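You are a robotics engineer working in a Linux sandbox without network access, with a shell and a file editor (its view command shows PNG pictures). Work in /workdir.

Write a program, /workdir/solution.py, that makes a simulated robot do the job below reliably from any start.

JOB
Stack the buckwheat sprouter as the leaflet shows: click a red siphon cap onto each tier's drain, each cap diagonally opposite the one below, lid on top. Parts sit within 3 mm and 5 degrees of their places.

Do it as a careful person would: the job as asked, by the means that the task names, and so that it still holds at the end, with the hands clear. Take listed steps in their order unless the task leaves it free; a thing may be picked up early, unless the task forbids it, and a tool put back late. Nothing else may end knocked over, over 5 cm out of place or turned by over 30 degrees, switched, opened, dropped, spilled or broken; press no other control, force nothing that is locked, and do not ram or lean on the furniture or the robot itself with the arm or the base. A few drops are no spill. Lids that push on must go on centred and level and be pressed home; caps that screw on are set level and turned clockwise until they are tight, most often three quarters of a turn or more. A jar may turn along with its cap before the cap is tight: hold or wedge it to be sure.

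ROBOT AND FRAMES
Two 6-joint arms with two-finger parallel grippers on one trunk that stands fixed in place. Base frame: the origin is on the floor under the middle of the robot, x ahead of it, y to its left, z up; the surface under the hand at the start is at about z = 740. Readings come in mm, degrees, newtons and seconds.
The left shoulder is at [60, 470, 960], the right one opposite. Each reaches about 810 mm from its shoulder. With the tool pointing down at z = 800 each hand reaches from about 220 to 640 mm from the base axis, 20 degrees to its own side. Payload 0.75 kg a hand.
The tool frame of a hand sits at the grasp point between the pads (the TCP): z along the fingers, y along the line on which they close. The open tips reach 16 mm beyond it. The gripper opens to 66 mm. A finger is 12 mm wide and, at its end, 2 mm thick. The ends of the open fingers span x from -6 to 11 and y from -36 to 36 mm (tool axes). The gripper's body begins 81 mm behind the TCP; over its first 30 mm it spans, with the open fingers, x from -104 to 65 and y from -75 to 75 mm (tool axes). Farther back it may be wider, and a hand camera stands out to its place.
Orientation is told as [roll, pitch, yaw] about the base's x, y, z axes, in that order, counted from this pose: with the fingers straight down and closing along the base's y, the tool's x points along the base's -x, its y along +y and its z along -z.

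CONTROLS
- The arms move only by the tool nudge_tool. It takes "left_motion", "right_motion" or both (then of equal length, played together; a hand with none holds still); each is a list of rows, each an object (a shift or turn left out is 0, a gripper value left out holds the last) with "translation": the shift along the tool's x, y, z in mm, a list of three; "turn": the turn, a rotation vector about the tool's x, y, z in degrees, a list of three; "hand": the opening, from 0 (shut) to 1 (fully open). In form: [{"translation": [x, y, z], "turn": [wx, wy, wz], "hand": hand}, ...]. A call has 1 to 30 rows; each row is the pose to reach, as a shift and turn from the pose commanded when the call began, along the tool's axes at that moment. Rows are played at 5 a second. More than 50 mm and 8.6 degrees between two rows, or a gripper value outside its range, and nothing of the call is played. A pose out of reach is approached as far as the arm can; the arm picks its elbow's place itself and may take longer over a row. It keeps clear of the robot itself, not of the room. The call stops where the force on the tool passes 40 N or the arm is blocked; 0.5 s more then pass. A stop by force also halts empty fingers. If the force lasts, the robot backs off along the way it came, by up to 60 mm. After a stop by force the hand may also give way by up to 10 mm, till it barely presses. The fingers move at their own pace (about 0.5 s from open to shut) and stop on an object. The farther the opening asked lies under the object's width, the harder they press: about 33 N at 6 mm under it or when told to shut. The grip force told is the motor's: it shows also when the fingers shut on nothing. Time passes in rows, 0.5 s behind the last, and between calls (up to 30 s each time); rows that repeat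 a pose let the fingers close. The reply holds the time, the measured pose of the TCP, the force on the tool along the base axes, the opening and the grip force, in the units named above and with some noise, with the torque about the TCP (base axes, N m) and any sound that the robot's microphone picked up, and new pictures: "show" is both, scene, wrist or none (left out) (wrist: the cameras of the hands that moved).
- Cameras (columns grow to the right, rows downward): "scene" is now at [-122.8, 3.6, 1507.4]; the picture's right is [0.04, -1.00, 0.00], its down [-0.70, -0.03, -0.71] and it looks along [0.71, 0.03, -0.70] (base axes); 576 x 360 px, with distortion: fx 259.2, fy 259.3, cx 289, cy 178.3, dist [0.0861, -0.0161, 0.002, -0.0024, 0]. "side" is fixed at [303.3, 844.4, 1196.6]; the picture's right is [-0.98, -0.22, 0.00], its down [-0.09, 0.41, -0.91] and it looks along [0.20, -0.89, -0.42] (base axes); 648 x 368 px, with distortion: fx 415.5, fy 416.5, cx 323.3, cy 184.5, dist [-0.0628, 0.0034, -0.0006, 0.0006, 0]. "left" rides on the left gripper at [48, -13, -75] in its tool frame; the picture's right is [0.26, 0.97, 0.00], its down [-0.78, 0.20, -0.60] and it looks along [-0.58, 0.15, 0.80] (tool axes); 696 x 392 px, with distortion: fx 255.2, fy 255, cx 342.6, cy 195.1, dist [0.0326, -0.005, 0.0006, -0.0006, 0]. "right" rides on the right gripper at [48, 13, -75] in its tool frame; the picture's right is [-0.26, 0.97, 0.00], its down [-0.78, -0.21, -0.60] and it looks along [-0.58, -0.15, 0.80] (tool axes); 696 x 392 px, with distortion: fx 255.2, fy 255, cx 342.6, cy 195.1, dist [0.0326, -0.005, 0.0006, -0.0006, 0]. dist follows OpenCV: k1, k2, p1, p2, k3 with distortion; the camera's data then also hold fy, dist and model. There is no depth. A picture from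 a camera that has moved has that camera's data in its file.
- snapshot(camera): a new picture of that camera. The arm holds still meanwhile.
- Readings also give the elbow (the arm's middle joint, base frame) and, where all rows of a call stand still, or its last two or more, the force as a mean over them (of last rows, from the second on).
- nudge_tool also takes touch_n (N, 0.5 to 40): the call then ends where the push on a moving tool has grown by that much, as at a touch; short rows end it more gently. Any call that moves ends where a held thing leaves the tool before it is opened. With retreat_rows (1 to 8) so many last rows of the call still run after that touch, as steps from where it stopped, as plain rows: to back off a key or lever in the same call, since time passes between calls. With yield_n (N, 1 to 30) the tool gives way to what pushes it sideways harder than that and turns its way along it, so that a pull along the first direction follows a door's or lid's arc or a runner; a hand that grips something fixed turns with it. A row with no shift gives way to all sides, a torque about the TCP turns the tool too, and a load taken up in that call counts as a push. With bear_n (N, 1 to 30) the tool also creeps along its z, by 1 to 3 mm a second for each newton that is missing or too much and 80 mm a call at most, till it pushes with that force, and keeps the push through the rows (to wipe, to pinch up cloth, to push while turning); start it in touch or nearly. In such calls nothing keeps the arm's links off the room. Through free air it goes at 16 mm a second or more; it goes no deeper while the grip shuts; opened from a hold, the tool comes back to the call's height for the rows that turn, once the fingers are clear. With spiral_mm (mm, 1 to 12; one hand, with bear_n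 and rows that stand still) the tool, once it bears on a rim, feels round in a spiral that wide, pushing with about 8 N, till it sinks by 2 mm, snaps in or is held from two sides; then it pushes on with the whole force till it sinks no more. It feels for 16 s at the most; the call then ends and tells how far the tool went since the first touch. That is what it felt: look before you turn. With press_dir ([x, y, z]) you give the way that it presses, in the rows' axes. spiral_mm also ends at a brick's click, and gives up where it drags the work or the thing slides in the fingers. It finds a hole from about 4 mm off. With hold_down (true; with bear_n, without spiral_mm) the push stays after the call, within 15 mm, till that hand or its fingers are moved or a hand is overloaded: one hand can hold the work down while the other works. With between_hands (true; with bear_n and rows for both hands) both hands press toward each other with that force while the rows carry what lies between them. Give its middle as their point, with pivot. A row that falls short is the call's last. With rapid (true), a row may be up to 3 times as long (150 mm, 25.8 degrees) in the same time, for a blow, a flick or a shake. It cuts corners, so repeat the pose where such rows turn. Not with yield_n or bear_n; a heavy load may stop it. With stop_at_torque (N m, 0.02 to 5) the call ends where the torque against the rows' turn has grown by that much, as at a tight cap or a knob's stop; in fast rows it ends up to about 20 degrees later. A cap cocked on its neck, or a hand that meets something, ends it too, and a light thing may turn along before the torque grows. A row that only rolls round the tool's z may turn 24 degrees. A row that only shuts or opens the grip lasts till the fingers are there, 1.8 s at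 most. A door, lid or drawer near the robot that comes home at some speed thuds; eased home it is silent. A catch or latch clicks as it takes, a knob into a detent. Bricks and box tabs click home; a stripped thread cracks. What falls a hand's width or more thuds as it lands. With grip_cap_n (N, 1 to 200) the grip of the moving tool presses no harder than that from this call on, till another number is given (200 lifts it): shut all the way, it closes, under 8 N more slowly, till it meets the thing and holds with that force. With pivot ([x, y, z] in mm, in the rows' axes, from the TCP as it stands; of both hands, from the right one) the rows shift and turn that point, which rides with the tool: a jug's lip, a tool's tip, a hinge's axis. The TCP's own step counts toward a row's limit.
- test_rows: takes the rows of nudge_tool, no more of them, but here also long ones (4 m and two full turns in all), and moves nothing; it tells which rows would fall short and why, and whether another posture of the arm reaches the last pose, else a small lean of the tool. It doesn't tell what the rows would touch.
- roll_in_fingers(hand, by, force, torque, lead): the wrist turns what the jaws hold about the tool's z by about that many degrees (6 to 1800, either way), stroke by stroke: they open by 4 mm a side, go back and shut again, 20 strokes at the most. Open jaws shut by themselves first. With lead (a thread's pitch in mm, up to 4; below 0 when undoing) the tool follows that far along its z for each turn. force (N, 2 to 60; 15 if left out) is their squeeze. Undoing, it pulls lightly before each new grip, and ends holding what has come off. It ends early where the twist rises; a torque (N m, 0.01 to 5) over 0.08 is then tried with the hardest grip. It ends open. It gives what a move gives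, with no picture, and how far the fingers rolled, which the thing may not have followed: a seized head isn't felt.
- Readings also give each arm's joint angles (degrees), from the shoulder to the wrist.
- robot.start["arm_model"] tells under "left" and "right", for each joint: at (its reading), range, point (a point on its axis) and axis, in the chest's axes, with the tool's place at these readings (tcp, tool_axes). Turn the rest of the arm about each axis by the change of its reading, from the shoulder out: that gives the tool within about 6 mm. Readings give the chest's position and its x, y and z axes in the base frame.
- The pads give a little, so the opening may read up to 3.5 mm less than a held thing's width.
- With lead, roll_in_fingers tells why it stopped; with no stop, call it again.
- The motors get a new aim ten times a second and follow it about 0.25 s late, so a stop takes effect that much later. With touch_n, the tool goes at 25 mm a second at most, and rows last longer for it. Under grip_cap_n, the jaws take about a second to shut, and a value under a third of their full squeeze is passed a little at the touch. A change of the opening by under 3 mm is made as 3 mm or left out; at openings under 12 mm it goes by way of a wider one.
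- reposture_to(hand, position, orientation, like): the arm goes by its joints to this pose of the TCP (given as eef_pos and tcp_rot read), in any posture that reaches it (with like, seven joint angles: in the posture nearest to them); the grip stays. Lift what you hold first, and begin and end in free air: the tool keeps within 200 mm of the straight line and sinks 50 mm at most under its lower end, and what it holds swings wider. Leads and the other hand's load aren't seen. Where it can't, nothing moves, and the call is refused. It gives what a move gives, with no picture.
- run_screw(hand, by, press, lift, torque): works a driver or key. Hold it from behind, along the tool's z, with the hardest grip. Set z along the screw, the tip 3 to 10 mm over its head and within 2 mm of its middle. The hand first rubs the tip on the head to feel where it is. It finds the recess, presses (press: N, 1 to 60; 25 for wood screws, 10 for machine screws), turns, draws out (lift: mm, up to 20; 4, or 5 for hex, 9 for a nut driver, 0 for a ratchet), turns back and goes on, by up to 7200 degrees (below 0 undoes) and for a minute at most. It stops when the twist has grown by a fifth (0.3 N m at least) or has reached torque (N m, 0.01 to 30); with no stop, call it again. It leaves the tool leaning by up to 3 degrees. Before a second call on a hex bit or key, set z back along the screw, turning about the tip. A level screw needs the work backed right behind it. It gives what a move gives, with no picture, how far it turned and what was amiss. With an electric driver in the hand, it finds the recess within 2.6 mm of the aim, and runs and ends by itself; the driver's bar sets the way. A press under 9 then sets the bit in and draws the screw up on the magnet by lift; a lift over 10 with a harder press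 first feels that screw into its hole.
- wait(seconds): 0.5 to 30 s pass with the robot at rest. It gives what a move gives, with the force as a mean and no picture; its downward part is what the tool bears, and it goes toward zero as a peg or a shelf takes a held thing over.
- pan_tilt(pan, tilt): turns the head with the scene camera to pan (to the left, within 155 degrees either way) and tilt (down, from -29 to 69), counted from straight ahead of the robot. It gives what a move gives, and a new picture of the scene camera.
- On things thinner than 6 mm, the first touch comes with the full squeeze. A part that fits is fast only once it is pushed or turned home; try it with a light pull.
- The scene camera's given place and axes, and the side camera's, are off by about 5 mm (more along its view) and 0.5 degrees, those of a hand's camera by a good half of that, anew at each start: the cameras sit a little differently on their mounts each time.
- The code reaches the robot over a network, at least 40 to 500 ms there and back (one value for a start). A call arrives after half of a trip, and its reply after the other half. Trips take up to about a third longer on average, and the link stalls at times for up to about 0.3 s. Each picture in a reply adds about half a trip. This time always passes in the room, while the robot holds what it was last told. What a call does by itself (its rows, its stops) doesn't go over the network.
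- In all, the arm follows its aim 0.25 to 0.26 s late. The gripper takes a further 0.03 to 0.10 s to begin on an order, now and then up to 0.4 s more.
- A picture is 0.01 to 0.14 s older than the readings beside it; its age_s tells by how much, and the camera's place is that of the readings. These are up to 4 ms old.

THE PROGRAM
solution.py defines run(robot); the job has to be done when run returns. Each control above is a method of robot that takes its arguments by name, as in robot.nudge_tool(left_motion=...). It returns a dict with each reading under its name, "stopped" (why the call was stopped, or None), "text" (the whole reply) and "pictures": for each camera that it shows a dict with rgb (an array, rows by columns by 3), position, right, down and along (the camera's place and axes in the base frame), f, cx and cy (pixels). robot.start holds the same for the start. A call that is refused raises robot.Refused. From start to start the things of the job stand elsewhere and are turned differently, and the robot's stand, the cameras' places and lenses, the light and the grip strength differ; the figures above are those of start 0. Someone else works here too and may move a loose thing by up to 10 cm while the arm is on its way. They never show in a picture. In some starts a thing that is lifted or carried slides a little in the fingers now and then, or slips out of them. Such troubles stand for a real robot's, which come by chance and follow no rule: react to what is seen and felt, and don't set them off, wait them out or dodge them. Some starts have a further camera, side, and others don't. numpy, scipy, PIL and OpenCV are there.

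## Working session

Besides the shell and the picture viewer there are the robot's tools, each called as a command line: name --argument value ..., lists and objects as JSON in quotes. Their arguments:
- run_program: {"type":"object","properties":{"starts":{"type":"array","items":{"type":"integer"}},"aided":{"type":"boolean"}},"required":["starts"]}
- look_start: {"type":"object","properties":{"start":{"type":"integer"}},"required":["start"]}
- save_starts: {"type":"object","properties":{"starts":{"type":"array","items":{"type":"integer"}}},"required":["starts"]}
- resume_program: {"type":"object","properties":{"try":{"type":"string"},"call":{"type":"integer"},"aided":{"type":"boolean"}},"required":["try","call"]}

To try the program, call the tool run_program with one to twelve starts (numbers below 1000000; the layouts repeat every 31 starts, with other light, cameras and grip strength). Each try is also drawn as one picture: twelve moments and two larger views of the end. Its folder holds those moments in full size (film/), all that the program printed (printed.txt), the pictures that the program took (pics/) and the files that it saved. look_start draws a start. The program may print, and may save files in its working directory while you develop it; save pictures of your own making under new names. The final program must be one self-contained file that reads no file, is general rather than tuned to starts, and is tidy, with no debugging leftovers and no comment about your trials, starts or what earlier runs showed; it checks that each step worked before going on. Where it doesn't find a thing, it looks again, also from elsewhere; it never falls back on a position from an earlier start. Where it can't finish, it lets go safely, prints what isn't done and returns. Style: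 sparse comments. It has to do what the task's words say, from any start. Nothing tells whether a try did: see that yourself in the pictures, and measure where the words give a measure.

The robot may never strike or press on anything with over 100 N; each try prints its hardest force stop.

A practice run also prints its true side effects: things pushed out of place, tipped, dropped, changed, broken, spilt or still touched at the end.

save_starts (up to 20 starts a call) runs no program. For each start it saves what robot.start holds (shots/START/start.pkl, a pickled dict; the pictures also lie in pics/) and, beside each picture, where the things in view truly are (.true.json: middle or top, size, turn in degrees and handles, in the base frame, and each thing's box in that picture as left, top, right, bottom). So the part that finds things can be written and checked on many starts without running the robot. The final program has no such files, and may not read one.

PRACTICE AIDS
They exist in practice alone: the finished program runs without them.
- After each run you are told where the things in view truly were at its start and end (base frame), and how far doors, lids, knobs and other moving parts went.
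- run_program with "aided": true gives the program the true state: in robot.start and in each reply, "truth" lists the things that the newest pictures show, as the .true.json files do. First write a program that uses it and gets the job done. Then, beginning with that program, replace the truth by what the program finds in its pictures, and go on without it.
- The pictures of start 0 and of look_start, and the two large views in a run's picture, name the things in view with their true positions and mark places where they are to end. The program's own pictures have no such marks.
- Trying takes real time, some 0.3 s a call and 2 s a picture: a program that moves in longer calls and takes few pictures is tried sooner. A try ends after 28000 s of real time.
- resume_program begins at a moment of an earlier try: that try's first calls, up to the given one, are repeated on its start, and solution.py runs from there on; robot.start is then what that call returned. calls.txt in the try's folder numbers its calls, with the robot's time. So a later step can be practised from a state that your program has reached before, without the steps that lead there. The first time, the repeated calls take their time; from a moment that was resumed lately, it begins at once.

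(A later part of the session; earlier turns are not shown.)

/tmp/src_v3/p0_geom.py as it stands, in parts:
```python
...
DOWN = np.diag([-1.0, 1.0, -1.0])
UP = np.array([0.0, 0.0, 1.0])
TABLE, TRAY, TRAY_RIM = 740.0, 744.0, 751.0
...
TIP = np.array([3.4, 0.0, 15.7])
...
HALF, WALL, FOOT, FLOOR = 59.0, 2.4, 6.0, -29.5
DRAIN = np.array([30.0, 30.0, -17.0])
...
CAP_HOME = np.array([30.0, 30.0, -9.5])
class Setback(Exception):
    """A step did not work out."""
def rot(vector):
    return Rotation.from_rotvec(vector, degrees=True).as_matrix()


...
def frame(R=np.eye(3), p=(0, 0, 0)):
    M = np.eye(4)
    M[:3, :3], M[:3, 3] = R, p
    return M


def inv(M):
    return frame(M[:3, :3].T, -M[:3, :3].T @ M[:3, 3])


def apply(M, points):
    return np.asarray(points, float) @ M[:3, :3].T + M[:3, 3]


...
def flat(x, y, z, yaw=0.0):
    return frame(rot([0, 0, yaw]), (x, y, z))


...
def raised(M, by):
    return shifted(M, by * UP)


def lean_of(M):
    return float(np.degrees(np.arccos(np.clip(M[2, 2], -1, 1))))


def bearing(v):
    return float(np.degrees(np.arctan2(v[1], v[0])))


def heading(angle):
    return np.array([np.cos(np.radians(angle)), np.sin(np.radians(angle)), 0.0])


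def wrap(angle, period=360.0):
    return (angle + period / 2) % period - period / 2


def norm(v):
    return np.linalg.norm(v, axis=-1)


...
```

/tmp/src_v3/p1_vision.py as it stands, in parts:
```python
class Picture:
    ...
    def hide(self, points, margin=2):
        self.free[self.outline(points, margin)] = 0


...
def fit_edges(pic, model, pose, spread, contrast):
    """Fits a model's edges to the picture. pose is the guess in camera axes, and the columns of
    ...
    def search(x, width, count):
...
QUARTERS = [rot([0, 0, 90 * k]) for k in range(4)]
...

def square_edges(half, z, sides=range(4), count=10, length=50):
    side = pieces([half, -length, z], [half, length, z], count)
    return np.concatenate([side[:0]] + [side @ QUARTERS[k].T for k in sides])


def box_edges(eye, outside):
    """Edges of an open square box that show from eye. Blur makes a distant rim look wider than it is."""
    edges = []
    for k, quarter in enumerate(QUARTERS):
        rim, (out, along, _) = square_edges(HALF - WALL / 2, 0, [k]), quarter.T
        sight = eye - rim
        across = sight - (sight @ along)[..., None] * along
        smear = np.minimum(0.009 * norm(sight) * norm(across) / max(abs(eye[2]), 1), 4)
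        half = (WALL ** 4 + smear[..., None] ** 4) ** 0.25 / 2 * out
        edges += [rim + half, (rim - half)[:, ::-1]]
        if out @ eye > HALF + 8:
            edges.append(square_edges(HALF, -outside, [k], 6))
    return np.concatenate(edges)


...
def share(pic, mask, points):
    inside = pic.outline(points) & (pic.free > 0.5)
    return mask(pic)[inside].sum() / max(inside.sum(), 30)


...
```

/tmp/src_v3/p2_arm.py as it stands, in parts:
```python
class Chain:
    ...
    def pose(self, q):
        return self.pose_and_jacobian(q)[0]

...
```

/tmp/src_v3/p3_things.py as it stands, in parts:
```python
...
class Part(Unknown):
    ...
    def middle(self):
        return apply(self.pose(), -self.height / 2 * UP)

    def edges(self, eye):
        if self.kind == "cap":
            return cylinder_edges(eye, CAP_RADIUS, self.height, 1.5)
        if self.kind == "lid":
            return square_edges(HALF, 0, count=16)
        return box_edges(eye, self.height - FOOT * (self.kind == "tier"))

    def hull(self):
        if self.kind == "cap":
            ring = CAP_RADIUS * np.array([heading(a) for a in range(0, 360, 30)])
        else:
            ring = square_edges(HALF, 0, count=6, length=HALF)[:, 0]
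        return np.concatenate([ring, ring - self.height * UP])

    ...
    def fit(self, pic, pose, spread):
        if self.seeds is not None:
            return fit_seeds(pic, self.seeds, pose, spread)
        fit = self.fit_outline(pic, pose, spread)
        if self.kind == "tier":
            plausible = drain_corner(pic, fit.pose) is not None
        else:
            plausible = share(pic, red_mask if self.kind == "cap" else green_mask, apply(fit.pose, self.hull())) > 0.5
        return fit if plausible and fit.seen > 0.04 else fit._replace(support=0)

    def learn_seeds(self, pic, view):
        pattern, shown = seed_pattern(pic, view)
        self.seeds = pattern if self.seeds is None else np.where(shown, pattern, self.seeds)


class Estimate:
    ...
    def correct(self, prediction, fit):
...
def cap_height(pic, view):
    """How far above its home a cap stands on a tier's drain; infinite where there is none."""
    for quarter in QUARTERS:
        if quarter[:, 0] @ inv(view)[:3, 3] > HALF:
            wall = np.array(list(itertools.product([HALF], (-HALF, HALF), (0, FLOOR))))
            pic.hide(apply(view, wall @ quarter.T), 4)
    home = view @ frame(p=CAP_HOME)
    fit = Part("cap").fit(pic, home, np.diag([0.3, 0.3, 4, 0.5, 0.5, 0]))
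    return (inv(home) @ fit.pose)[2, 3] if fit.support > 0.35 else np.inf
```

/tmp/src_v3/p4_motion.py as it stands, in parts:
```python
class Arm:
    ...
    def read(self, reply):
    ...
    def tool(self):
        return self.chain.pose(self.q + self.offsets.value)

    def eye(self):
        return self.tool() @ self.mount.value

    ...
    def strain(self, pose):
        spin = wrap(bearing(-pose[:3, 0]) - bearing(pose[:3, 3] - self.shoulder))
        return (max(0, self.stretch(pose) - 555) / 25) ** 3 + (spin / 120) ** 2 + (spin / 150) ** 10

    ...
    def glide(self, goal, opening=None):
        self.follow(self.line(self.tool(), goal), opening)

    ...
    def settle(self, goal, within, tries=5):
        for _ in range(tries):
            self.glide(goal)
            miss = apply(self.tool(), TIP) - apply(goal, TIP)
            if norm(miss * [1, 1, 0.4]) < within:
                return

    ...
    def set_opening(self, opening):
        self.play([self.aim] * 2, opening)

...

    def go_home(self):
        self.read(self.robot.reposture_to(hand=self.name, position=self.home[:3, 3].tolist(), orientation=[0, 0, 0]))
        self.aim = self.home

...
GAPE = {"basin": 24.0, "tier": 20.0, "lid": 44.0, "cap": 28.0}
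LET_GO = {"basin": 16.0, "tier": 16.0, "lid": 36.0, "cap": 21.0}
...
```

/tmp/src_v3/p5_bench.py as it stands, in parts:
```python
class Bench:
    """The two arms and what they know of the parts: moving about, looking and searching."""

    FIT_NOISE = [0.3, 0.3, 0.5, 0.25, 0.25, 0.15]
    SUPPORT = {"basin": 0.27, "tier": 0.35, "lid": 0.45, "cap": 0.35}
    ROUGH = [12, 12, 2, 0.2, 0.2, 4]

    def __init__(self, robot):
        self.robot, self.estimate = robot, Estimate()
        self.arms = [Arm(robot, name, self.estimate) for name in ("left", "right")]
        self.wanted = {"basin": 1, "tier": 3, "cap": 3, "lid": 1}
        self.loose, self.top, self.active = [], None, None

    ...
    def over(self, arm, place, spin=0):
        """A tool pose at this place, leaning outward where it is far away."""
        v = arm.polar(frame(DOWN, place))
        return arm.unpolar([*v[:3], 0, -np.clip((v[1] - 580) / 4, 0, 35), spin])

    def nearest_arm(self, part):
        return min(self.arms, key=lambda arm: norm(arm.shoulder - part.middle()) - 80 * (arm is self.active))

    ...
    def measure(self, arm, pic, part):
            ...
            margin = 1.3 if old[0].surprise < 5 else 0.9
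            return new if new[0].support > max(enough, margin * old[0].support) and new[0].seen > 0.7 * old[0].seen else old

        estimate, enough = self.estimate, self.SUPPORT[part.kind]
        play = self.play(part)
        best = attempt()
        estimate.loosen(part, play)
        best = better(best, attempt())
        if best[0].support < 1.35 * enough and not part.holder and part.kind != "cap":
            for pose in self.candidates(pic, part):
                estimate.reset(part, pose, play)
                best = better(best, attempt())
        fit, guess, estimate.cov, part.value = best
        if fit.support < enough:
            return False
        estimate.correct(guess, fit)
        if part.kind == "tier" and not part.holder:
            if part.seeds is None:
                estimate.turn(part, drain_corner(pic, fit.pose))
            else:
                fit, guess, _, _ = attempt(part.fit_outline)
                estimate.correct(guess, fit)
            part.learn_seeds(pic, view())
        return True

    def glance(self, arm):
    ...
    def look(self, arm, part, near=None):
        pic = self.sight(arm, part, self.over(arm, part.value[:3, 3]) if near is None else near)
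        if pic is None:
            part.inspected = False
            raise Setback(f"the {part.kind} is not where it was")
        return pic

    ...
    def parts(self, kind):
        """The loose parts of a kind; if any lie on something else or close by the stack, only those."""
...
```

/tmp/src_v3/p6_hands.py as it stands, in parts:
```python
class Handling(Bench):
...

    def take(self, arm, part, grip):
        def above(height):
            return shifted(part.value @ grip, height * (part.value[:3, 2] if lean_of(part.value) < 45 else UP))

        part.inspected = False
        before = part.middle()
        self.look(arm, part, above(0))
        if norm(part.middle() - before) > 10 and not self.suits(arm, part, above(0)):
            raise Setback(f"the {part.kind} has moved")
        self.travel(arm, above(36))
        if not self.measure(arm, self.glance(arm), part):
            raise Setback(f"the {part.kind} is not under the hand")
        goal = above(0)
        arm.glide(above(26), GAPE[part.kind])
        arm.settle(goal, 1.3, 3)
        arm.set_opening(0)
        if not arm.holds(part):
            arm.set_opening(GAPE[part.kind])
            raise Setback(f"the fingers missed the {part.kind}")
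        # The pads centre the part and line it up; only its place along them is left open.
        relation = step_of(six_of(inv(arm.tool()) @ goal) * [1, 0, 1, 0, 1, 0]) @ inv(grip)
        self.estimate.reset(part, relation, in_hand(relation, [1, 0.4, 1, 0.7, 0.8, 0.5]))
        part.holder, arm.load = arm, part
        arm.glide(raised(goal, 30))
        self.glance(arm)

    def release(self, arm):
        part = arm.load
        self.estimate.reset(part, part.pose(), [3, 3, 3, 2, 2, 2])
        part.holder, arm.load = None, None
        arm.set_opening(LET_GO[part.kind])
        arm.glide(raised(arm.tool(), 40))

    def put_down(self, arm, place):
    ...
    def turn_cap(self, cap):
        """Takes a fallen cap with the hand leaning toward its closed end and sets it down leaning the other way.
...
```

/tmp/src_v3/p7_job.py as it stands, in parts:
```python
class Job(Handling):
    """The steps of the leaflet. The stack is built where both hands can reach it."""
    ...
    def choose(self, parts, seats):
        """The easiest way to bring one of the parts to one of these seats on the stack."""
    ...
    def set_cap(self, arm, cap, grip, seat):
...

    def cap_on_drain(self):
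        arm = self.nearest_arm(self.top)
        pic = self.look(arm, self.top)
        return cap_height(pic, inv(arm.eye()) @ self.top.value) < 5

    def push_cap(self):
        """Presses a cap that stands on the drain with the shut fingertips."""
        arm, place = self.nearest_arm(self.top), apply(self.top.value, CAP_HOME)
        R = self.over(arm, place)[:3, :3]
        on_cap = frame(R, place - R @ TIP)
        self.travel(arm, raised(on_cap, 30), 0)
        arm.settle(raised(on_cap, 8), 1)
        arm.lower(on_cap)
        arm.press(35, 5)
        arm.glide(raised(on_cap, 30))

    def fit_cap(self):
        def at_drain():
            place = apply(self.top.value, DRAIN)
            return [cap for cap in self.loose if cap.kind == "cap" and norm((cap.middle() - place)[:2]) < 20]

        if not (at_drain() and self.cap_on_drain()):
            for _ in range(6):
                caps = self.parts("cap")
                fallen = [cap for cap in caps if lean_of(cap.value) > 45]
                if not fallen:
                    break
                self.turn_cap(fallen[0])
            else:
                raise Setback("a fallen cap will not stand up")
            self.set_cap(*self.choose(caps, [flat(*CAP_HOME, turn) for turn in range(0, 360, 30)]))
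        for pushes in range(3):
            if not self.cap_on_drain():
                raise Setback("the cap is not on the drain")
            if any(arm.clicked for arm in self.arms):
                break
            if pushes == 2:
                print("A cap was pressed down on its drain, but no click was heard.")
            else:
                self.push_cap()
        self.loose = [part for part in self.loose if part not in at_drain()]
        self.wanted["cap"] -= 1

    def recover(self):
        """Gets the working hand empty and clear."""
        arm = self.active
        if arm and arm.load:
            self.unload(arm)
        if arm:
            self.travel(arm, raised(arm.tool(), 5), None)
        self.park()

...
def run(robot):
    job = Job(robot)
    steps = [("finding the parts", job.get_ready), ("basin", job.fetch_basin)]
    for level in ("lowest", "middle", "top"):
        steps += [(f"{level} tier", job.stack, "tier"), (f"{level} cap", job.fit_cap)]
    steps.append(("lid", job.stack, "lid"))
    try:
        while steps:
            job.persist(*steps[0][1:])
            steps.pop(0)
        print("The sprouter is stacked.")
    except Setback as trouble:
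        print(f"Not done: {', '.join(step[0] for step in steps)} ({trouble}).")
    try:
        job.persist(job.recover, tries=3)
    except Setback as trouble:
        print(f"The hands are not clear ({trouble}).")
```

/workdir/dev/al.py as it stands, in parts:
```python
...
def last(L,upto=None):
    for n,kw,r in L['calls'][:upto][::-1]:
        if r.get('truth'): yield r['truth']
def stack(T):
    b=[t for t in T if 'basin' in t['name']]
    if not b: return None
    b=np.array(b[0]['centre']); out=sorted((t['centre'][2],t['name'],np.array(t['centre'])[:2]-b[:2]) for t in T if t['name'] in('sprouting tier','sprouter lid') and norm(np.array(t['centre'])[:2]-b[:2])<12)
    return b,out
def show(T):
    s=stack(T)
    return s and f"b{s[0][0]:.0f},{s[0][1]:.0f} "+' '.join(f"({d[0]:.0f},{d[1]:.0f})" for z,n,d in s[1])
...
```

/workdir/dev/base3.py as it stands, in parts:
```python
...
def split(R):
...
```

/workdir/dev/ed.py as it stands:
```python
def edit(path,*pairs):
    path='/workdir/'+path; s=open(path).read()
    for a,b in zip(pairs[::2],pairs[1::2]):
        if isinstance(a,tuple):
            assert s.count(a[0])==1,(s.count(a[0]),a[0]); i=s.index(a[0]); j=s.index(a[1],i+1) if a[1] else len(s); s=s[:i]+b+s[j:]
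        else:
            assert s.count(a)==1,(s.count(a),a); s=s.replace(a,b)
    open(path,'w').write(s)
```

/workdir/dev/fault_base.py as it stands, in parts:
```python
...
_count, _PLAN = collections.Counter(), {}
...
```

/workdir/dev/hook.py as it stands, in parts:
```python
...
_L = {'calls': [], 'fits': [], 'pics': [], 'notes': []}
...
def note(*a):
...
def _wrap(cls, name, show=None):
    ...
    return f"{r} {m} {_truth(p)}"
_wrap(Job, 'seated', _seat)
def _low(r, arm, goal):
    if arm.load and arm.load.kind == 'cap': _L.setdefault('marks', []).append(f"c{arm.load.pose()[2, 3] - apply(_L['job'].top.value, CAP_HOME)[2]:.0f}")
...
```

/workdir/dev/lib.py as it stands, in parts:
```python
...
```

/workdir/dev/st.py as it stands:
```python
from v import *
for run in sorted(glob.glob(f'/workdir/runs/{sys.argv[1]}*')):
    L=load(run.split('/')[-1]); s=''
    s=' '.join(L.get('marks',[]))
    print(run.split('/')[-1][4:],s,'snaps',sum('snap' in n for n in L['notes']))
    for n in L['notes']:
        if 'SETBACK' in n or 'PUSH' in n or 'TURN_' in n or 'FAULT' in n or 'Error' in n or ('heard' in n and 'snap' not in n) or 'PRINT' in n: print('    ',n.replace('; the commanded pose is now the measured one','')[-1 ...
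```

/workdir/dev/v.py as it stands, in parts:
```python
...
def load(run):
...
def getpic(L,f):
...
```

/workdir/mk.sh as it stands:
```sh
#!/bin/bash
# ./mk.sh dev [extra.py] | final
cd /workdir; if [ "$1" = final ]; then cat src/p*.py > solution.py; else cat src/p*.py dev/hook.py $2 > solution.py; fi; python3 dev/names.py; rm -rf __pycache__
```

View /tmp/a.png

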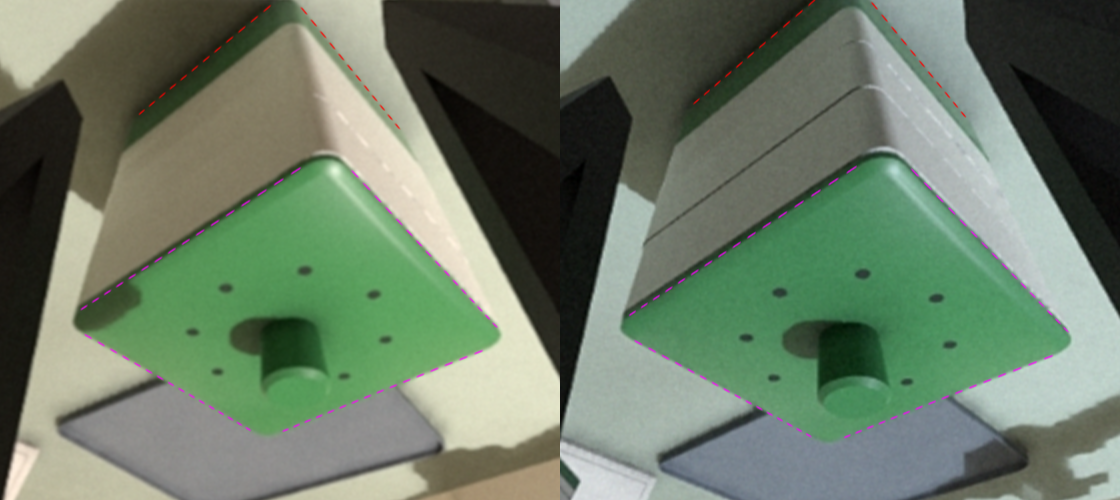

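```bash
cd /workdir/dev && cat > sh2.py <<'EOF'
from al import *
def facing(eye,m): return [k for k,q in enumerate(QUARTERS) if q[:,0]@eye>HALF+m]
def foot(eye): return square_edges(HALF,0,facing(eye,15),12)
D=[]
for run in sum([sorted(glob.glob(f'/workdir/runs/{a}*')) for a in ('017','018','022')],[]):
    L=load(run.split('/')[-1]); F=[f for f in L['fits'] if f['kind']=='lid' and not f['held']]
    f=[g for g in F if g['pic']==F[-1]['pic']][0]; pic=getpic(L,f); s=stack(next(T for T in last(L) if stack(T)))
    if len(s[1])==4: D.append((pic,f,s[1][-1][2]))
for near,far in ((0,0),(-1.5,0),(-2,-.5),(-2.5,-.5),(-3,0)):
    def model(eye): return np.concatenate([square_edges(HALF,near if k in facing(eye,0) else far,[k],16) for k in range(4)])
    E=[]
    for pic,f,t in D:
        W=pic.pose@f['pose']; level=flat(*W[:3,3],wrap(bearing(W[:3,0]),90))
        g=fit_edges(pic,model,inv(pic.pose)@level,np.diag([2,2,2,.25,.25,1]),green_inside)
        home=g.pose@frame(p=[0,0,-135]); h=fit_edges(pic,foot,home,np.diag([2.5,2.5,.1,0,0,.7]),green_inside)
        E.append(np.r_[-(inv(home)@h.pose)[:2,3]-t,g.support,(pic.pose@g.pose)[2,3]])
    print(near,far,np.mean(E,0).round(2),np.std(E,0).round(2))
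EOF
python3 sh2.py
```

```text
0 0 [ -0.73  -0.88   0.74 875.87] [0.46 0.47 0.02 0.75]
-1.5 0 [ -0.13  -0.03   0.75 875.35] [0.45 0.48 0.02 0.74]
-2 -0.5 [ -0.04   0.15   0.75 875.83] [0.45 0.48 0.02 0.74]
-2.5 -0.5 [  0.16   0.43   0.75 875.65] [0.45 0.49 0.02 0.74]
-3 0 [  0.47   0.84   0.75 874.83] [0.45 0.49 0.01 0.73]
```

```bash
cd /workdir/dev && grep -c straighten ../src/p7_job.py; cat > /tmp/e.py <<'EOF'
from ed import edit
edit('src/p1_vision.py',
'def square_edges(half, z, sides=range(4), count=10, length=50):','''def sides_facing(eye, by=0):
    return [k for k, quarter in enumerate(QUARTERS) if quarter[:, 0] @ eye > HALF + by]


def square_edges(half, z, sides=range(4), count=10, length=50):''',
'''        if out @ eye > HALF + 8:
            edges.append(square_edges(HALF, -outside, [k], 6))
    return np.concatenate(edges)
''','''    return np.concatenate(edges + [square_edges(HALF, -outside, sides_facing(eye, 8), 6)])


def lid_edges(eye):
    return np.concatenate([square_edges(HALF, -1.6 * (k in sides_facing(eye)), [k], 16) for k in range(4)])
''')
edit('src/p3_things.py','return square_edges(HALF, 0, count=16)','return lid_edges(eye)',
('    for quarter in QUARTERS:\n        if quarter[:, 0] @ inv(view)','    home = view'),
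'''    wall = np.array(list(itertools.product([HALF], (-HALF, HALF), (0, FLOOR))))
    for k in sides_facing(inv(view)[:3, 3]):
        pic.hide(apply(view, wall @ QUARTERS[k].T), 4)
''',
'if fit.support > 0.35 else np.inf\n','''if fit.support > 0.35 else np.inf


def basin_offset(pic, lid):
    """Where the basin's middle lies under the stacked lid, in the lid's axes; None unless two sides show."""
    view = lid.fit(pic, inv(pic.pose) @ lid.value, np.diag([2, 2, 2, 0.25, 0.25, 1])).pose
    foot = view @ frame(p=(TABLE - lid.value[2, 3]) * UP)
    sides = sides_facing(inv(view)[:3, 3], 15)
    if len(sides) < 2:
        return None
    edges = square_edges(HALF, 0, sides, 12)
    fit = fit_edges(pic, lambda eye: edges, foot, np.diag([2.5, 2.5, 0.1, 0, 0, 0.7]), green_inside)
    return (inv(foot) @ fit.pose)[:3, 3] if fit.support > 0.3 and fit.seen > 0.65 else None
''')
edit('src/p5_bench.py','''        estimate.correct(guess, fit)
        if part.kind == "tier" and not part.holder:''','''        estimate.correct(guess, fit)
        pic.pose = arm.eye()
        if part.kind == "tier" and not part.holder:''')
edit('src/p6_hands.py',
'''    def take(self, arm, part, grip):
        def above''','''    def pinch(self, arm, part, grip, within=1.3):
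        def above''',
'''        goal = above(0)
        arm.glide(above(26), GAPE[part.kind])
        arm.settle(goal, 1.3, 3)
''','''        arm.glide(above(26), GAPE[part.kind])
        arm.settle(above(0), within, 4)
''',
'''        # The pads centre the part''','''
    def take(self, arm, part, grip):
        self.pinch(arm, part, grip)
        goal = part.value @ grip
        # The pads centre the part''',
'''        arm.set_opening(LET_GO[part.kind])
        arm.glide(raised(arm.tool(), 40))
''','''        arm.let_go(part)
''')
edit('src/p4_motion.py','''    def go_home(self):''','''    def let_go(self, part):
        self.set_opening(LET_GO[part.kind])
        self.glide(raised(self.tool(), 40))

    def go_home(self):''')
edit('src/p7_job.py','''        arm = self.nearest_arm(self.top)
        pic = self.look(arm, self.top)
        return cap_height(pic, inv(arm.eye()) @ self.top.value) < 5
''','''        pic = self.look(self.nearest_arm(self.top), self.top)
        return cap_height(pic, inv(pic.pose) @ self.top.value) < 5
''','''    def recover(self):''','''    def slant(self, arm):
        lid = self.top
        diagonal = wrap(bearing(lid.value[:3, 0]) + 45 - bearing(lid.middle() - arm.shoulder), 90)
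        for spin in (0, 20, -20):
            offset = basin_offset(self.look(arm, lid, self.over(arm, lid.middle(), diagonal + spin)), lid)
            if offset is not None:
                return offset
        raise Setback("the basin does not show under the stack")

    def straighten(self):
        """The play of the joints adds up. A pinch on the knob draws the lid back over the basin's middle."""
        lid, arm = self.top, self.nearest_arm(self.top)
        for limit in (1.6, 1.6, 2.0, 2.5):
            offset = self.slant(arm)
            if norm(offset) < limit:
                return
            turns = [rot([0, 0, bearing(offset) + across]) @ DOWN for across in (90, -90)]
            pinches = [frame(R, offset + 7 * UP - R @ TIP) for R in turns]
            self.pinch(arm, lid, min(pinches, key=lambda grip: arm.strain(lid.value @ grip)), 0.6)
            arm.let_go(lid)
        raise Setback("the stack slants")

    def recover(self):''',
'    steps.append(("lid", job.stack, "lid"))','    steps += [("lid", job.stack, "lid"), ("straightening", job.straighten)]')
edit('dev/hook.py',"_wrap(Job, 'seated', _seat)","""_wrap(Job, 'seated', _seat)
_wrap(Job, 'slant', lambda r, *a: _L.setdefault('marks', []).append(f"s({-r[0]:.1f},{-r[1]:.1f})") or f"{-a[0].top.value[:3, :3] @ r}")""")
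EOF
PYTHONPATH=. python3 /tmp/e.py && cat > plans.py <<'EOF'
_PLANS = {}
_sl = Job.slant
def _slant(s, arm):
    r = _sl(s, arm)
    if not _count['slant']:
        _count['slant'] = 1; note('FAULT shear'); return r + 4.5 * heading(45 + 90 * (len(_L['calls']) % 4))
    return r
Job.slant = _slant
EOF
cd .. && ./mk.sh final && ./mk.sh dev "dev/fault_base.py dev/plans.py"
```

```text
0
longest line 124 lines 1497
```

```bash
cd /workdir/dev && cat > /tmp/e.py <<'EOF'
from ed import edit
edit('src/p5_bench.py','''        pic.pose = arm.eye()
        if part.kind == "tier" and not part.holder:''','''        if part.kind == "tier" and not part.holder:''',
'''            part.learn_seeds(pic, view())
''','''            part.learn_seeds(pic, view())
        pic.pose = arm.eye()
''')
EOF
PYTHONPATH=. python3 /tmp/e.py && cd .. && ./mk.sh dev "dev/fault_base.py dev/plans.py"
```

```text
(no output)
```

run_program --starts '[32,33,34,35]' --aided true

```text
start 32: the program ran to its end; ended at 589 s after 288 calls; force stops 0; side effects: none; picture: runs/023_start32/film.png
truly, at the start (base frame, mm): sprouting tier middle [466.0, 230.0, 763.0], turned -6.0 degrees; sprouting tier middle [613.0, 239.0, 763.0], turned -96.0 degrees; sprouting tier middle [614.0, -256.0, 763.0], turned 180.0 degrees; sprouter lid middle [469.0, -245.0, 760.0], turned -90.0 degrees; sprouter drip basin middle [528.0, -13.0, 758.0], turned -135.0 degrees; siphon cap middle [451.0, 363.0, 753.0], turned -96.0 degrees; siphon cap middle [506.0, 356.0, 753.0], turned -96.0 degrees; siphon cap middle [469.0, -360.0, 753.0], turned -90.0 degrees; sprouter parts tray middle [541.0, 267.0, 745.0], turned -96.0 degrees; sprouter fittings tray middle [539.0, -286.0, 745.0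], turned -90.0 degrees
truly, at the end (base frame, mm): sprouting tier middle [305.0, -1.0, 789.0], turned -90.0 degrees; sprouting tier middle [306.0, -1.0, 853.0], turned -90.0 degrees; sprouting tier middle [306.0, -1.0, 821.0], turned 90.0 degrees; sprouter lid middle [305.0, -1.0, 882.0], turned 0.0 degrees; sprouter drip basin middle [305.0, -1.0, 758.0], turned -90.0 degrees; siphon cap middle [336.0, -31.0, 853.0], turned -126.0 degrees; siphon cap middle [276.0, 29.0, 821.0], turned -160.0 degrees; siphon cap middle [335.0, -31.0, 789.0], turned -30.0 degrees; brown gift box lid flap middle [315.0, -639.0, 741.0], turned to 0.0 degrees (shut 90.0, open 0.0); brown gift box left lid wing middle [215.0, -732.0, 741.0], turned to 0.0 degrees (shut 90.0, open 0.0); brown gift box lid middle [315.0, -735.0, 741.0], turned to 0.0 degrees (shut 90.0, open 0.0); brown gift box right lid wing middle [415.0, -732.0, 741.0], turned to 0.0 degrees (shut 90.0, open 0.0); brown gift box back wall middle [315.0, -836.0, 741.0], turned to -0.0 degrees (shut 90.0, open 0.0); brown gift box left back ear middle [205.0, -836.0, 741.0], turned to 0.0 degrees (shut 90.0, open 0.0); granola bar middle [510.0, -770.0, 748.0], turned -87.0 degrees; brown gift box right back ear middle [425.0, -836.0, 741.0], turned to 0.0 degrees (shut 90.0, open 0.0)
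truly, parts that move: brown gift box lid flap turns from 90 (shut) to 0 (open) degrees: 0 at the start, 0 to 0 on the way, 0 at the end; brown gift box left lid wing turns from 90 (shut) to 0 (open) degrees: 0 at the start, 0 to 0 on the way, 0 at the end; brown gift box lid turns from 90 (shut) to 0 (open) degrees: 0 at the start, 0 to 0 on the way, 0 at the end; brown gift box right lid wing turns from 90 (shut) to 0 (open) degrees: 0 at the start, 0 to 0 on the way, 0 at the end; brown gift box back wall turns from 90 (shut) to 0 (open) degrees: -0 at the start, -0 to -0 on the way, -0 at the end; brown gift box right back ear turns from 90 (shut) to 0 (open) degrees: 0 at the start, 0 to 0 on the way, 0 at the end; brown gift box left back ear turns from 90 (shut) to 0 (open) degrees: 0 at the start, 0 to 0 on the way, 0 at the end
The sprouter is stacked.

start 33: the program ran to its end; ended at 650 s after 281 calls; force stops 0; side effects: none; picture: runs/023_start33/film.png
truly, at the start (base frame, mm): sprouting tier middle [486.0, 218.0, 763.0], turned -1.0 degrees; sprouting tier middle [631.0, 241.0, 763.0], turned -91.0 degrees; sprouting tier middle [607.0, -311.0, 763.0], turned 174.0 degrees; sprouter lid middle [464.0, -285.0, 760.0], turned -96.0 degrees; sprouter drip basin middle [510.0, -77.0, 758.0], turned -28.0 degrees; siphon cap middle [458.0, 348.0, 753.0], turned -91.0 degrees; siphon cap middle [513.0, 347.0, 753.0], turned -91.0 degrees; siphon cap middle [451.0, -399.0, 753.0], turned -96.0 degrees; sprouter parts tray middle [556.0, 262.0, 745.0], turned -91.0 degrees; sprouter fittings tray middle [529.0, -333.0, 745.0], turned -96.0 degrees
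truly, at the end (base frame, mm): sprouting tier middle [301.0, 2.0, 789.0], turned -92.0 degrees; sprouting tier middle [301.0, 3.0, 853.0], turned -91.0 degrees; sprouting tier middle [301.0, 3.0, 821.0], turned 89.0 degrees; sprouter lid middle [301.0, 3.0, 882.0], turned -1.0 degrees; sprouter drip basin middle [300.0, 1.0, 758.0], turned 89.0 degrees; siphon cap middle [272.0, 33.0, 821.0], turned -122.0 degrees; siphon cap middle [330.0, -27.0, 853.0], turned -151.0 degrees; brown gift box lid flap middle [315.0, -639.0, 741.0], turned to 0.0 degrees (shut 90.0, open 0.0); brown gift box left lid wing middle [215.0, -732.0, 741.0], turned to 0.0 degrees (shut 90.0, open 0.0); brown gift box lid middle [315.0, -735.0, 741.0], turned to 0.0 degrees (shut 90.0, open 0.0); brown gift box right lid wing middle [415.0, -732.0, 741.0], turned to 0.0 degrees (shut 90.0, open 0.0); brown gift box back wall middle [315.0, -836.0, 741.0], turned to -0.0 degrees (shut 90.0, open 0.0); sprouter fittings tray middle [529.0, -333.0, 745.0], turned -96.0 degrees; brown gift box left back ear middle [205.0, -836.0, 741.0], turned to 0.0 degrees (shut 90.0, open 0.0); granola bar middle [510.0, -770.0, 748.0], turned -87.0 degrees; brown gift box right back ear middle [425.0, -836.0, 741.0], turned to 0.0 degrees (shut 90.0, open 0.0)
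truly, parts that move: brown gift box lid flap turns from 90 (shut) to 0 (open) degrees: 0 at the start, 0 to 0 on the way, 0 at the end; brown gift box left lid wing turns from 90 (shut) to 0 (open) degrees: 0 at the start, 0 to 0 on the way, 0 at the end; brown gift box lid turns from 90 (shut) to 0 (open) degrees: 0 at the start, 0 to 0 on the way, 0 at the end; brown gift box right lid wing turns from 90 (shut) to 0 (open) degrees: 0 at the start, 0 to 0 on the way, 0 at the end; brown gift box back wall turns from 90 (shut) to 0 (open) degrees: -0 at the start, -0 to -0 on the way, -0 at the end; brown gift box left back ear turns from 90 (shut) to 0 (open) degrees: 0 at the start, 0 to 0 on the way, 0 at the end; brown gift box right back ear turns from 90 (shut) to 0 (open) degrees: 0 at the start, 0 to 0 on the way, 0 at the end
The sprouter is stacked.

start 34: the program ran to its end; ended at 669 s after 295 calls; force stops 0; side effects: none; picture: runs/023_start34/film.png
truly, at the start (base frame, mm): sprouting tier middle [470.0, 188.0, 763.0], turned -6.0 degrees; sprouting tier middle [617.0, 198.0, 763.0], turned -96.0 degrees; sprouting tier middle [587.0, -380.0, 763.0], turned -178.0 degrees; sprouter lid middle [441.0, -375.0, 760.0], turned -88.0 degrees; sprouter drip basin middle [486.0, -64.0, 758.0], turned 49.0 degrees; siphon cap middle [454.0, 321.0, 753.0], turned -96.0 degrees; siphon cap middle [509.0, 315.0, 753.0], turned -96.0 degrees; siphon cap middle [446.0, -490.0, 753.0], turned -88.0 degrees; sprouter fittings tray middle [513.0, -412.0, 745.0], turned -88.0 degrees
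truly, at the end (base frame, mm): sprouting tier middle [300.0, 2.0, 789.0], turned -180.0 degrees; sprouting tier middle [300.0, 2.0, 821.0], turned 0.0 degrees; sprouting tier middle [300.0, 1.0, 853.0], turned -180.0 degrees; sprouter lid middle [300.0, 1.0, 882.0], turned 0.0 degrees; sprouter drip basin middle [299.0, 1.0, 758.0], turned -180.0 degrees; siphon cap middle [330.0, 32.0, 821.0], turned -130.0 degrees; siphon cap middle [270.0, -29.0, 853.0], turned -127.0 degrees; siphon cap middle [270.0, -29.0, 789.0], turned -27.0 degrees; brown gift box lid flap middle [315.0, -689.0, 741.0], turned to 0.0 degrees (shut 90.0, open 0.0); sprouter fittings tray middle [513.0, -412.0, 745.0], turned -88.0 degrees; brown gift box left lid wing middle [215.0, -782.0, 741.0], turned to 0.0 degrees (shut 90.0, open 0.0); brown gift box lid middle [315.0, -785.0, 741.0], turned to 0.0 degrees (shut 90.0, open 0.0); brown gift box right lid wing middle [416.0, -782.0, 741.0], turned to 0.0 degrees (shut 90.0, open 0.0); brown gift box back wall middle [315.0, -886.0, 741.0], turned to -0.0 degrees (shut 90.0, open 0.0); brown gift box left back ear middle [205.0, -886.0, 741.0], turned to 0.0 degrees (shut 90.0, open 0.0)
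truly, parts that move: brown gift box lid flap turns from 90 (shut) to 0 (open) degrees: 0 at the start, 0 to 0 on the way, 0 at the end; brown gift box left lid wing turns from 90 (shut) to 0 (open) degrees: 0 at the start, 0 to 0 on the way, 0 at the end; brown gift box lid turns from 90 (shut) to 0 (open) degrees: 0 at the start, 0 to 0 on the way, 0 at the end; brown gift box right lid wing turns from 90 (shut) to 0 (open) degrees: 0 at the start, 0 to 0 on the way, 0 at the end; brown gift box back wall turns from 90 (shut) to 0 (open) degrees: -0 at the start, -0 to -0 on the way, -0 at the end; brown gift box left back ear turns from 90 (shut) to 0 (open) degrees: 0 at the start, 0 to 0 on the way, 0 at the end; brown gift box right back ear turns from 90 (shut) to 0 (open) degrees: 0 at the start, 0 to 0 on the way, 0 at the end
The sprouter is stacked.

start 35: the program ran to its end; ended at 660 s after 288 calls; force stops 0; side effects: none; picture: runs/023_start35/film.png
truly, at the start (base frame, mm): sprouting tier middle [485.0, 190.0, 763.0], turned 0.0 degrees; sprouting tier middle [630.0, 215.0, 763.0], turned -90.0 degrees; sprouting tier middle [593.0, -291.0, 763.0], turned -165.0 degrees; sprouter lid middle [450.0, -320.0, 760.0], turned -75.0 degrees; sprouter drip basin middle [514.0, -48.0, 758.0], turned 5.0 degrees; siphon cap middle [455.0, 320.0, 753.0], turned -90.0 degrees; siphon cap middle [510.0, 320.0, 753.0], turned -90.0 degrees; siphon cap middle [481.0, -431.0, 753.0], turned -75.0 degrees; sprouter parts tray middle [555.0, 235.0, 745.0], turned -90.0 degrees; sprouter fittings tray middle [528.0, -340.0, 745.0], turned -75.0 degrees
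truly, at the end (base frame, mm): sprouting tier middle [306.0, 3.0, 789.0], turned -179.0 degrees; sprouting tier middle [306.0, 2.0, 821.0], turned 1.0 degrees; sprouting tier middle [306.0, 2.0, 853.0], turned -179.0 degrees; sprouter lid middle [306.0, 2.0, 882.0], turned 1.0 degrees; sprouter drip basin middle [305.0, 2.0, 758.0], turned 1.0 degrees; siphon cap middle [336.0, 33.0, 821.0], turned -121.0 degrees; siphon cap middle [277.0, -29.0, 853.0], turned -119.0 degrees; siphon cap middle [276.0, -28.0, 789.0], turned -14.0 degrees; brown gift box lid flap middle [315.0, -689.0, 741.0], turned to 0.0 degrees (shut 90.0, open 0.0); brown gift box left lid wing middle [215.0, -782.0, 741.0], turned to 0.0 degrees (shut 90.0, open 0.0); brown gift box lid middle [315.0, -785.0, 741.0], turned to 0.0 degrees (shut 90.0, open 0.0); brown gift box right lid wing middle [415.0, -782.0, 741.0], turned to 0.0 degrees (shut 90.0, open 0.0); sprouter fittings tray middle [528.0, -340.0, 745.0], turned -75.0 degrees; brown gift box back wall middle [315.0, -886.0, 741.0], turned to -0.0 degrees (shut 90.0, open 0.0); brown gift box left back ear middle [205.0, -886.0, 741.0], turned to 0.0 degrees (shut 90.0, open 0.0)
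truly, parts that move: brown gift box lid flap turns from 90 (shut) to 0 (open) degrees: 0 at the start, 0 to 0 on the way, 0 at the end; brown gift box left lid wing turns from 90 (shut) to 0 (open) degrees: 0 at the start, 0 to 0 on the way, 0 at the end; brown gift box lid turns from 90 (shut) to 0 (open) degrees: 0 at the start, 0 to 0 on the way, 0 at the end; brown gift box right lid wing turns from 90 (shut) to 0 (open) degrees: 0 at the start, 0 to 0 on the way, 0 at the end; brown gift box back wall turns from 90 (shut) to 0 (open) degrees: -0 at the start, -0 to -0 on the way, -0 at the end; brown gift box left back ear turns from 90 (shut) to 0 (open) degrees: 0 at the start, 0 to 0 on the way, 0 at the end
The sprouter is stacked.
```

```bash
cd /workdir/dev && python3 st.py 023 | uniq -f1; python3 al.py 023
```

```text
start32 t1 =1 c4 c2 =-0 t2 =1 c5 c1 =0 t3 =3 c5 c0 =0 l1 =1 s(2.6,0.4) s(-2.0,2.6) s(-0.8,0.9) snaps 3
     #257 FAULT shear
start33 t0 =0 c1 c1 =-0 t1 =-0 c4 c0 =0 t2 =2 c4 c0 =0 l0 =1 s(1.5,1.4) s(-3.0,-1.5) s(1.0,-0.0) snaps 3
     #250 FAULT shear
start34 t1 =1 c3 c1 =-0 t0 =0 c8 c-1 =0 t-0 =-0 c3 c1 =-0 l-1 =-1 s(-0.9,1.4) s(1.5,-1.1) s(0.0,-0.7) snaps 3
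     #263 FAULT shear
start35 t-0 =-1 c3 c1 =-0 t6 =3 c5 c1 =0 t1 =0 c5 c1 =-0 l1 =0 s(-2.0,1.2) s(1.7,-0.8) s(0.2,-0.5) snaps 3
     #259 FAULT shear
023_start32 b305,-1 (0,0) (1,0) (1,0) (0,0) max 1.0
023_start33 b300,1 (1,1) (1,2) (1,2) (1,2) max 2.2
023_start34 b299,1 (1,1) (1,1) (1,0) (1,0) max 1.4
023_start35 b305,2 (1,1) (1,0) (1,0) (1,0) max 1.4
```

```bash
cd /workdir/dev; cp -r ../src /tmp/src_v4; cat > mg.py <<'EOF'
import re,glob,sys,collections,numpy as np
S=collections.defaultdict(list); H=[]; X=collections.Counter()
for a in sys.argv[1:]:
  for p in sorted(glob.glob(f'/workdir/runs/{a}*/notes.txt')):
    N=open(p).read().split('\n'); run=p.split('/')[-2]; best={}
    if any('FAULT drop' in n for n in N): continue
    for i,n in enumerate(N):
        m=re.match(r'#(\d+) +fit(\d+) (\S+) (\w) sup (\S+) seen (\S+) chi (\S+)',n)
        if m:
            k=m[3]+m[4]+('-on' if 'cap_height' in N[i+1] else ''); key=(m[1],k)
            best[key]=max(best.get(key,(-1,)),(float(m[5]),run[1:3]+'_'+run[9:],m[2]))
        if 'cap_height' in n: H.append((float(n.split()[-1]),'PUSH' in N[i+1]))
        for w in ('CANDIDATES','SURVEY'): X[w]+=w in n
        if re.search('inspect \w+ False',n): print(run,n[:90])
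        if 'cpu' in n: X['runs']+=1
    for (c,k),v in best.items(): S[k].append(v)
for k,v in S.items(): v.sort(); print(k,len(v),'median',v[len(v)//2][0],' '.join(f'{a}:{b}:{c}' for a,b,c in v[:5]))
print('snapped',np.percentile([h for h,p in H if not p],[0,5,50,95,100]),'not',[h for h,p in H if p],X)
EOF
python3 -W ignore mg.py 017 018 022 023
```

```text
018_start19 #28 inspect cap False [516.  480.  753.8] lean 0 ax 0 true [455.0, 470.0, 753.0] y-90.0 t0
tiere 79 median 0.59 0.48:17_12:0 0.49:18_17:0 0.49:22_24:0 0.49:22_30:0 0.5:22_27:0
tiers 600 median 0.81 0.53:22_30:79 0.54:18_21:146 0.58:18_19:132 0.59:18_21:124 0.61:18_21:118
lide 178 median 0.75 0.6:23_35:168 0.63:18_20:23 0.63:23_32:154 0.64:22_24:16 0.64:23_33:165
basine 134 median 0.44 0.0:18_18:47 0.26:18_16:33 0.28:17_12:34 0.28:18_21:34 0.29:17_12:39
tier*s 320 median 0.79 0.65:22_25:108 0.66:22_24:83 0.68:18_16:85 0.68:18_16:87 0.68:22_25:112
cape 150 median 0.71 0.58:17_13:126 0.58:18_21:66 0.59:22_27:121 0.59:22_27:88 0.6:17_6:87
cap*e 233 median 0.79 0.62:17_12:70 0.62:22_27:62 0.67:17_12:132 0.67:18_17:97 0.67:18_19:130
cape-on 77 median 0.69 0.53:22_24:109 0.56:17_13:109 0.56:17_13:142 0.56:18_16:107 0.57:22_28:101
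lid*e 100 median 0.67 0.57:22_26:145 0.59:22_25:141 0.6:18_15:157 0.6:18_23:161 0.6:22_25:147
snapped [-0.6 -0.4 -0.1  0.4  0.5] not [0.8, 0.8] Counter({'CANDIDATES': 29, 'SURVEY': 26, 'runs': 25})
```

```bash
cd /workdir/dev && grep -B3 -A7 "fit47 " ../runs/018_start18/notes.txt | cut -c1-130; echo; grep -B2 -A6 "fit33 " ../runs/018_start16/notes.txt | cut -c1-130; echo; grep -E "inspect cap|SURVEY" ../runs/018_start19/notes.txt | cut -c1-130;  python3 v.py 018_start18 f 47 46; cp /tmp/a.png /tmp/b.png; python3 v.py 018_start16 f 33 34; python3 -c "
import cv2,numpy as np
cv2.imwrite('/tmp/a.png',np.vstack([cv2.imread('/tmp/b.png'),cv2.imread('/tmp/a.png')]))"
```

```text
#77   fit44 basin e sup 0.00 seen 1.00 chi 2.3 [ 5.  -4.6 -0.9 -0.2 -0.4  0.5]
#77 CANDIDATES
#77   fit46 basin e sup 0.00 seen 1.00 chi 0.3 [-0.  -0.1 -0.3 -0.  -0.1  0. ]
#77   fit47 basin e sup 0.00 seen 0.45 chi 0.0 [ 0.3  0.1  0.  -0.   0.   0.1]
#79   fit48 tier* s sup 0.75 seen 1.00 chi 5.8 [ 0.  -0.  -4.6  0.1 -0.2  0. ]
#79   fit50 basin e sup 0.42 seen 0.80 chi 2.3 [ 4.9 -4.8 -0.9 -0.3 -0.4  0.4]
#81   fit52 tier* s sup 0.77 seen 1.00 chi 0.2 [ 0.  -0.  -0.1  0.   0.1  0. ]
#84 lower [ 0.4 -0.2  4.6] F [-1.7 -3.2  0.3]
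#85   fit54 tier* s sup 0.76 seen 1.00 chi 0.3 [ 0.  -0.  -0.1 -0.  -0.1  0. ]
#85 seated True [-0.4  0.1  2.6 -0.4  0.1 -0. ] true [307.0, -5.0, 789.0] y180.0 t0
#85 RELEASE

#43 CANDIDATES
#43   fit32 basin e sup 0.00 seen 0.42 chi 0.1 [-0.1  0.5  0.3  0.1 -0.1  0. ]
#43   fit33 basin e sup 0.26 seen 1.00 chi 0.0 [-0. -0.  0.  0. -0.  0.]
#45   fit34 basin e sup 0.29 seen 1.00 chi 1.6 [-2.4  0.3  0.9  0.2  0.3  0. ]
#45 CANDIDATES
#45   fit36 basin e sup 0.31 seen 1.00 chi 0.0 [-0.  0.  0.  0. -0.  0.]
#45   fit37 basin e sup 0.00 seen 0.39 chi 0.1 [ 0.   0.1  0.2  0.1 -0.2  0.2]
#47   fit38 basin e sup 0.39 seen 0.35 chi 1.0 [-0.4 -0.1  0.9  0.  -0.1  0.1]
#55 lower [ 0.2 -0.1  2.1] F [3.1 2.5 2.8]

#2 SURVEY
#18 inspect cap True [459.6 471.6 752. ] lean 0 ax 14 true [455.0, 470.0, 753.0] y-90.0 t0
#28 inspect cap False [516.  480.  753.8] lean 0 ax 0 true [455.0, 470.0, 753.0] y-90.0 t0
#45 inspect cap True [ 441.3 -322.4  753.1] lean 0 ax 4 true [432.0, -328.0, 753.0] y-104.0 t0
#96 SURVEY
#104 inspect cap True [431.8 428.4 753. ] lean 0 ax 38 true [430.0, 424.0, 753.0] y-88.0 t0
```

View /tmp/a.png

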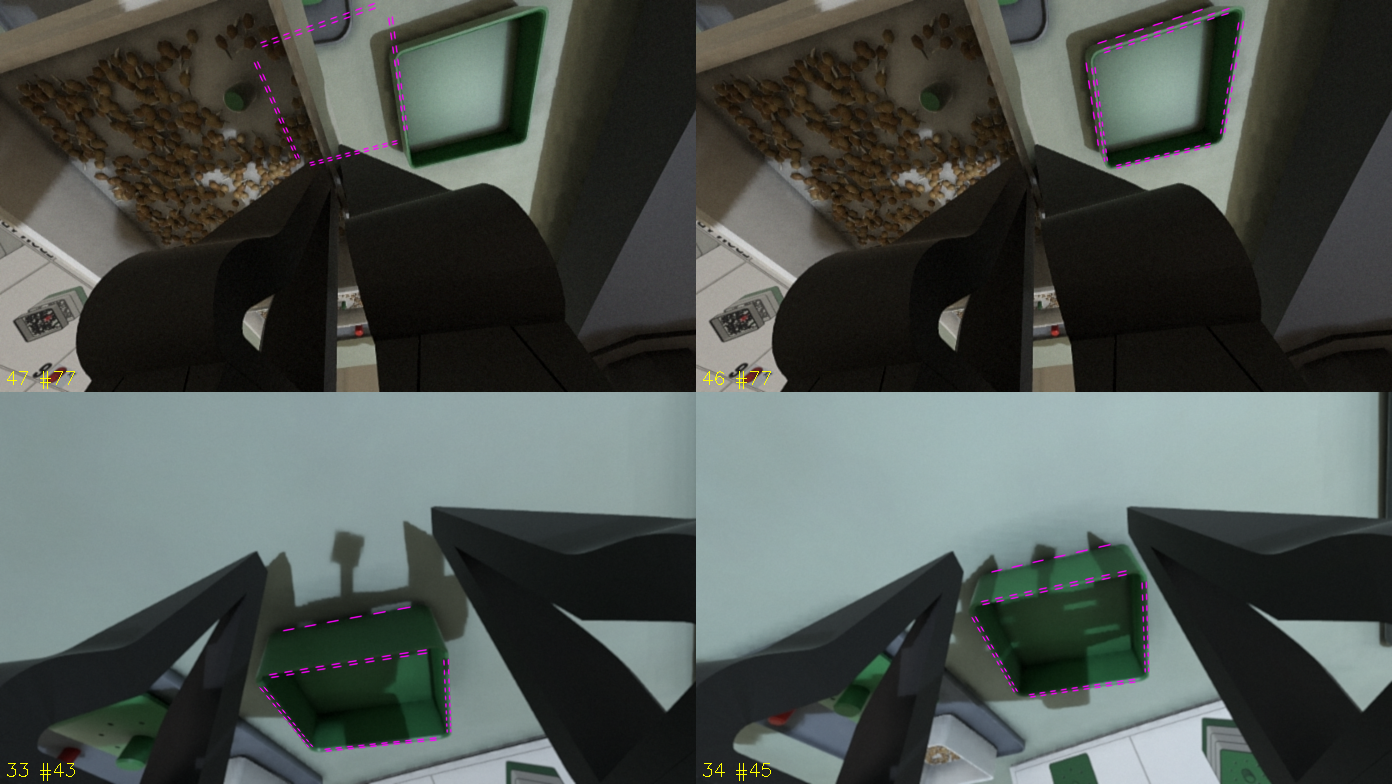

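```bash
cd /workdir/dev && cat > /tmp/e.py <<'EOF'
from ed import edit
edit('src/p3_things.py','''        else:
            plausible = share(pic, red_mask if self.kind == "cap" else green_mask, apply(fit.pose, self.hull())) > 0.5
''','''        else:
            mask, least = (red_mask, 0.5) if self.kind == "cap" else (green_mask, 0.25)
            plausible = share(pic, mask, apply(fit.pose, self.hull())) > least
''')
edit('src/p5_bench.py','"basin": 0.27,','"basin": 0.21,','best[0].support < 1.35 * enough','best[0].support < enough + 0.15')
edit('src/p7_job.py',
('    def cap_on_drain(self):','    def push_cap'),'''    def cap_gap(self):
        """How far the cap on the top tier's drain is from home; infinite where none shows from any side."""
        arm, tier = self.nearest_arm(self.top), self.top
        for spin in (0, 50, -50):
            pic = self.look(arm, tier, self.over(arm, tier.value[:3, 3], spin))
            gap = cap_height(pic, inv(pic.pose) @ tier.value)
            if gap < 5:
                return gap
        return np.inf

''',
('    def fit_cap(self):','    def slant'),'''    def upright_caps(self):
        for _ in range(6):
            caps = self.parts("cap")
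            fallen = [cap for cap in caps if lean_of(cap.value) > 45]
            if not fallen:
                return caps
            self.turn_cap(fallen[0])
        raise Setback("a fallen cap will not stand up")

    def fit_cap(self):
        def at_drain():
            place = apply(self.top.value, DRAIN)
            return [cap for cap in self.loose if cap.kind == "cap" and norm((cap.middle() - place)[:2]) < 20]

        if not at_drain() or self.cap_gap() == np.inf:
            self.set_cap(*self.choose(self.upright_caps(), [flat(*CAP_HOME, turn) for turn in range(0, 360, 30)]))
        fitted = at_drain()
        for pushes in range(4):
            gap = self.cap_gap()
            if gap == np.inf:
                raise Setback("the cap is not on the drain")
            if any(arm.clicked for arm in self.arms) or pushes > 1 and gap < 0.6:
                self.loose = [part for part in self.loose if part not in fitted]
                self.wanted["cap"] -= 1
                return
            self.push_cap()
        raise Setback("the cap does not click home")

''')
EOF
PYTHONPATH=. python3 /tmp/e.py && cd .. && ./mk.sh final && ./mk.sh dev
```

```text
longest line 124 lines 1505
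```

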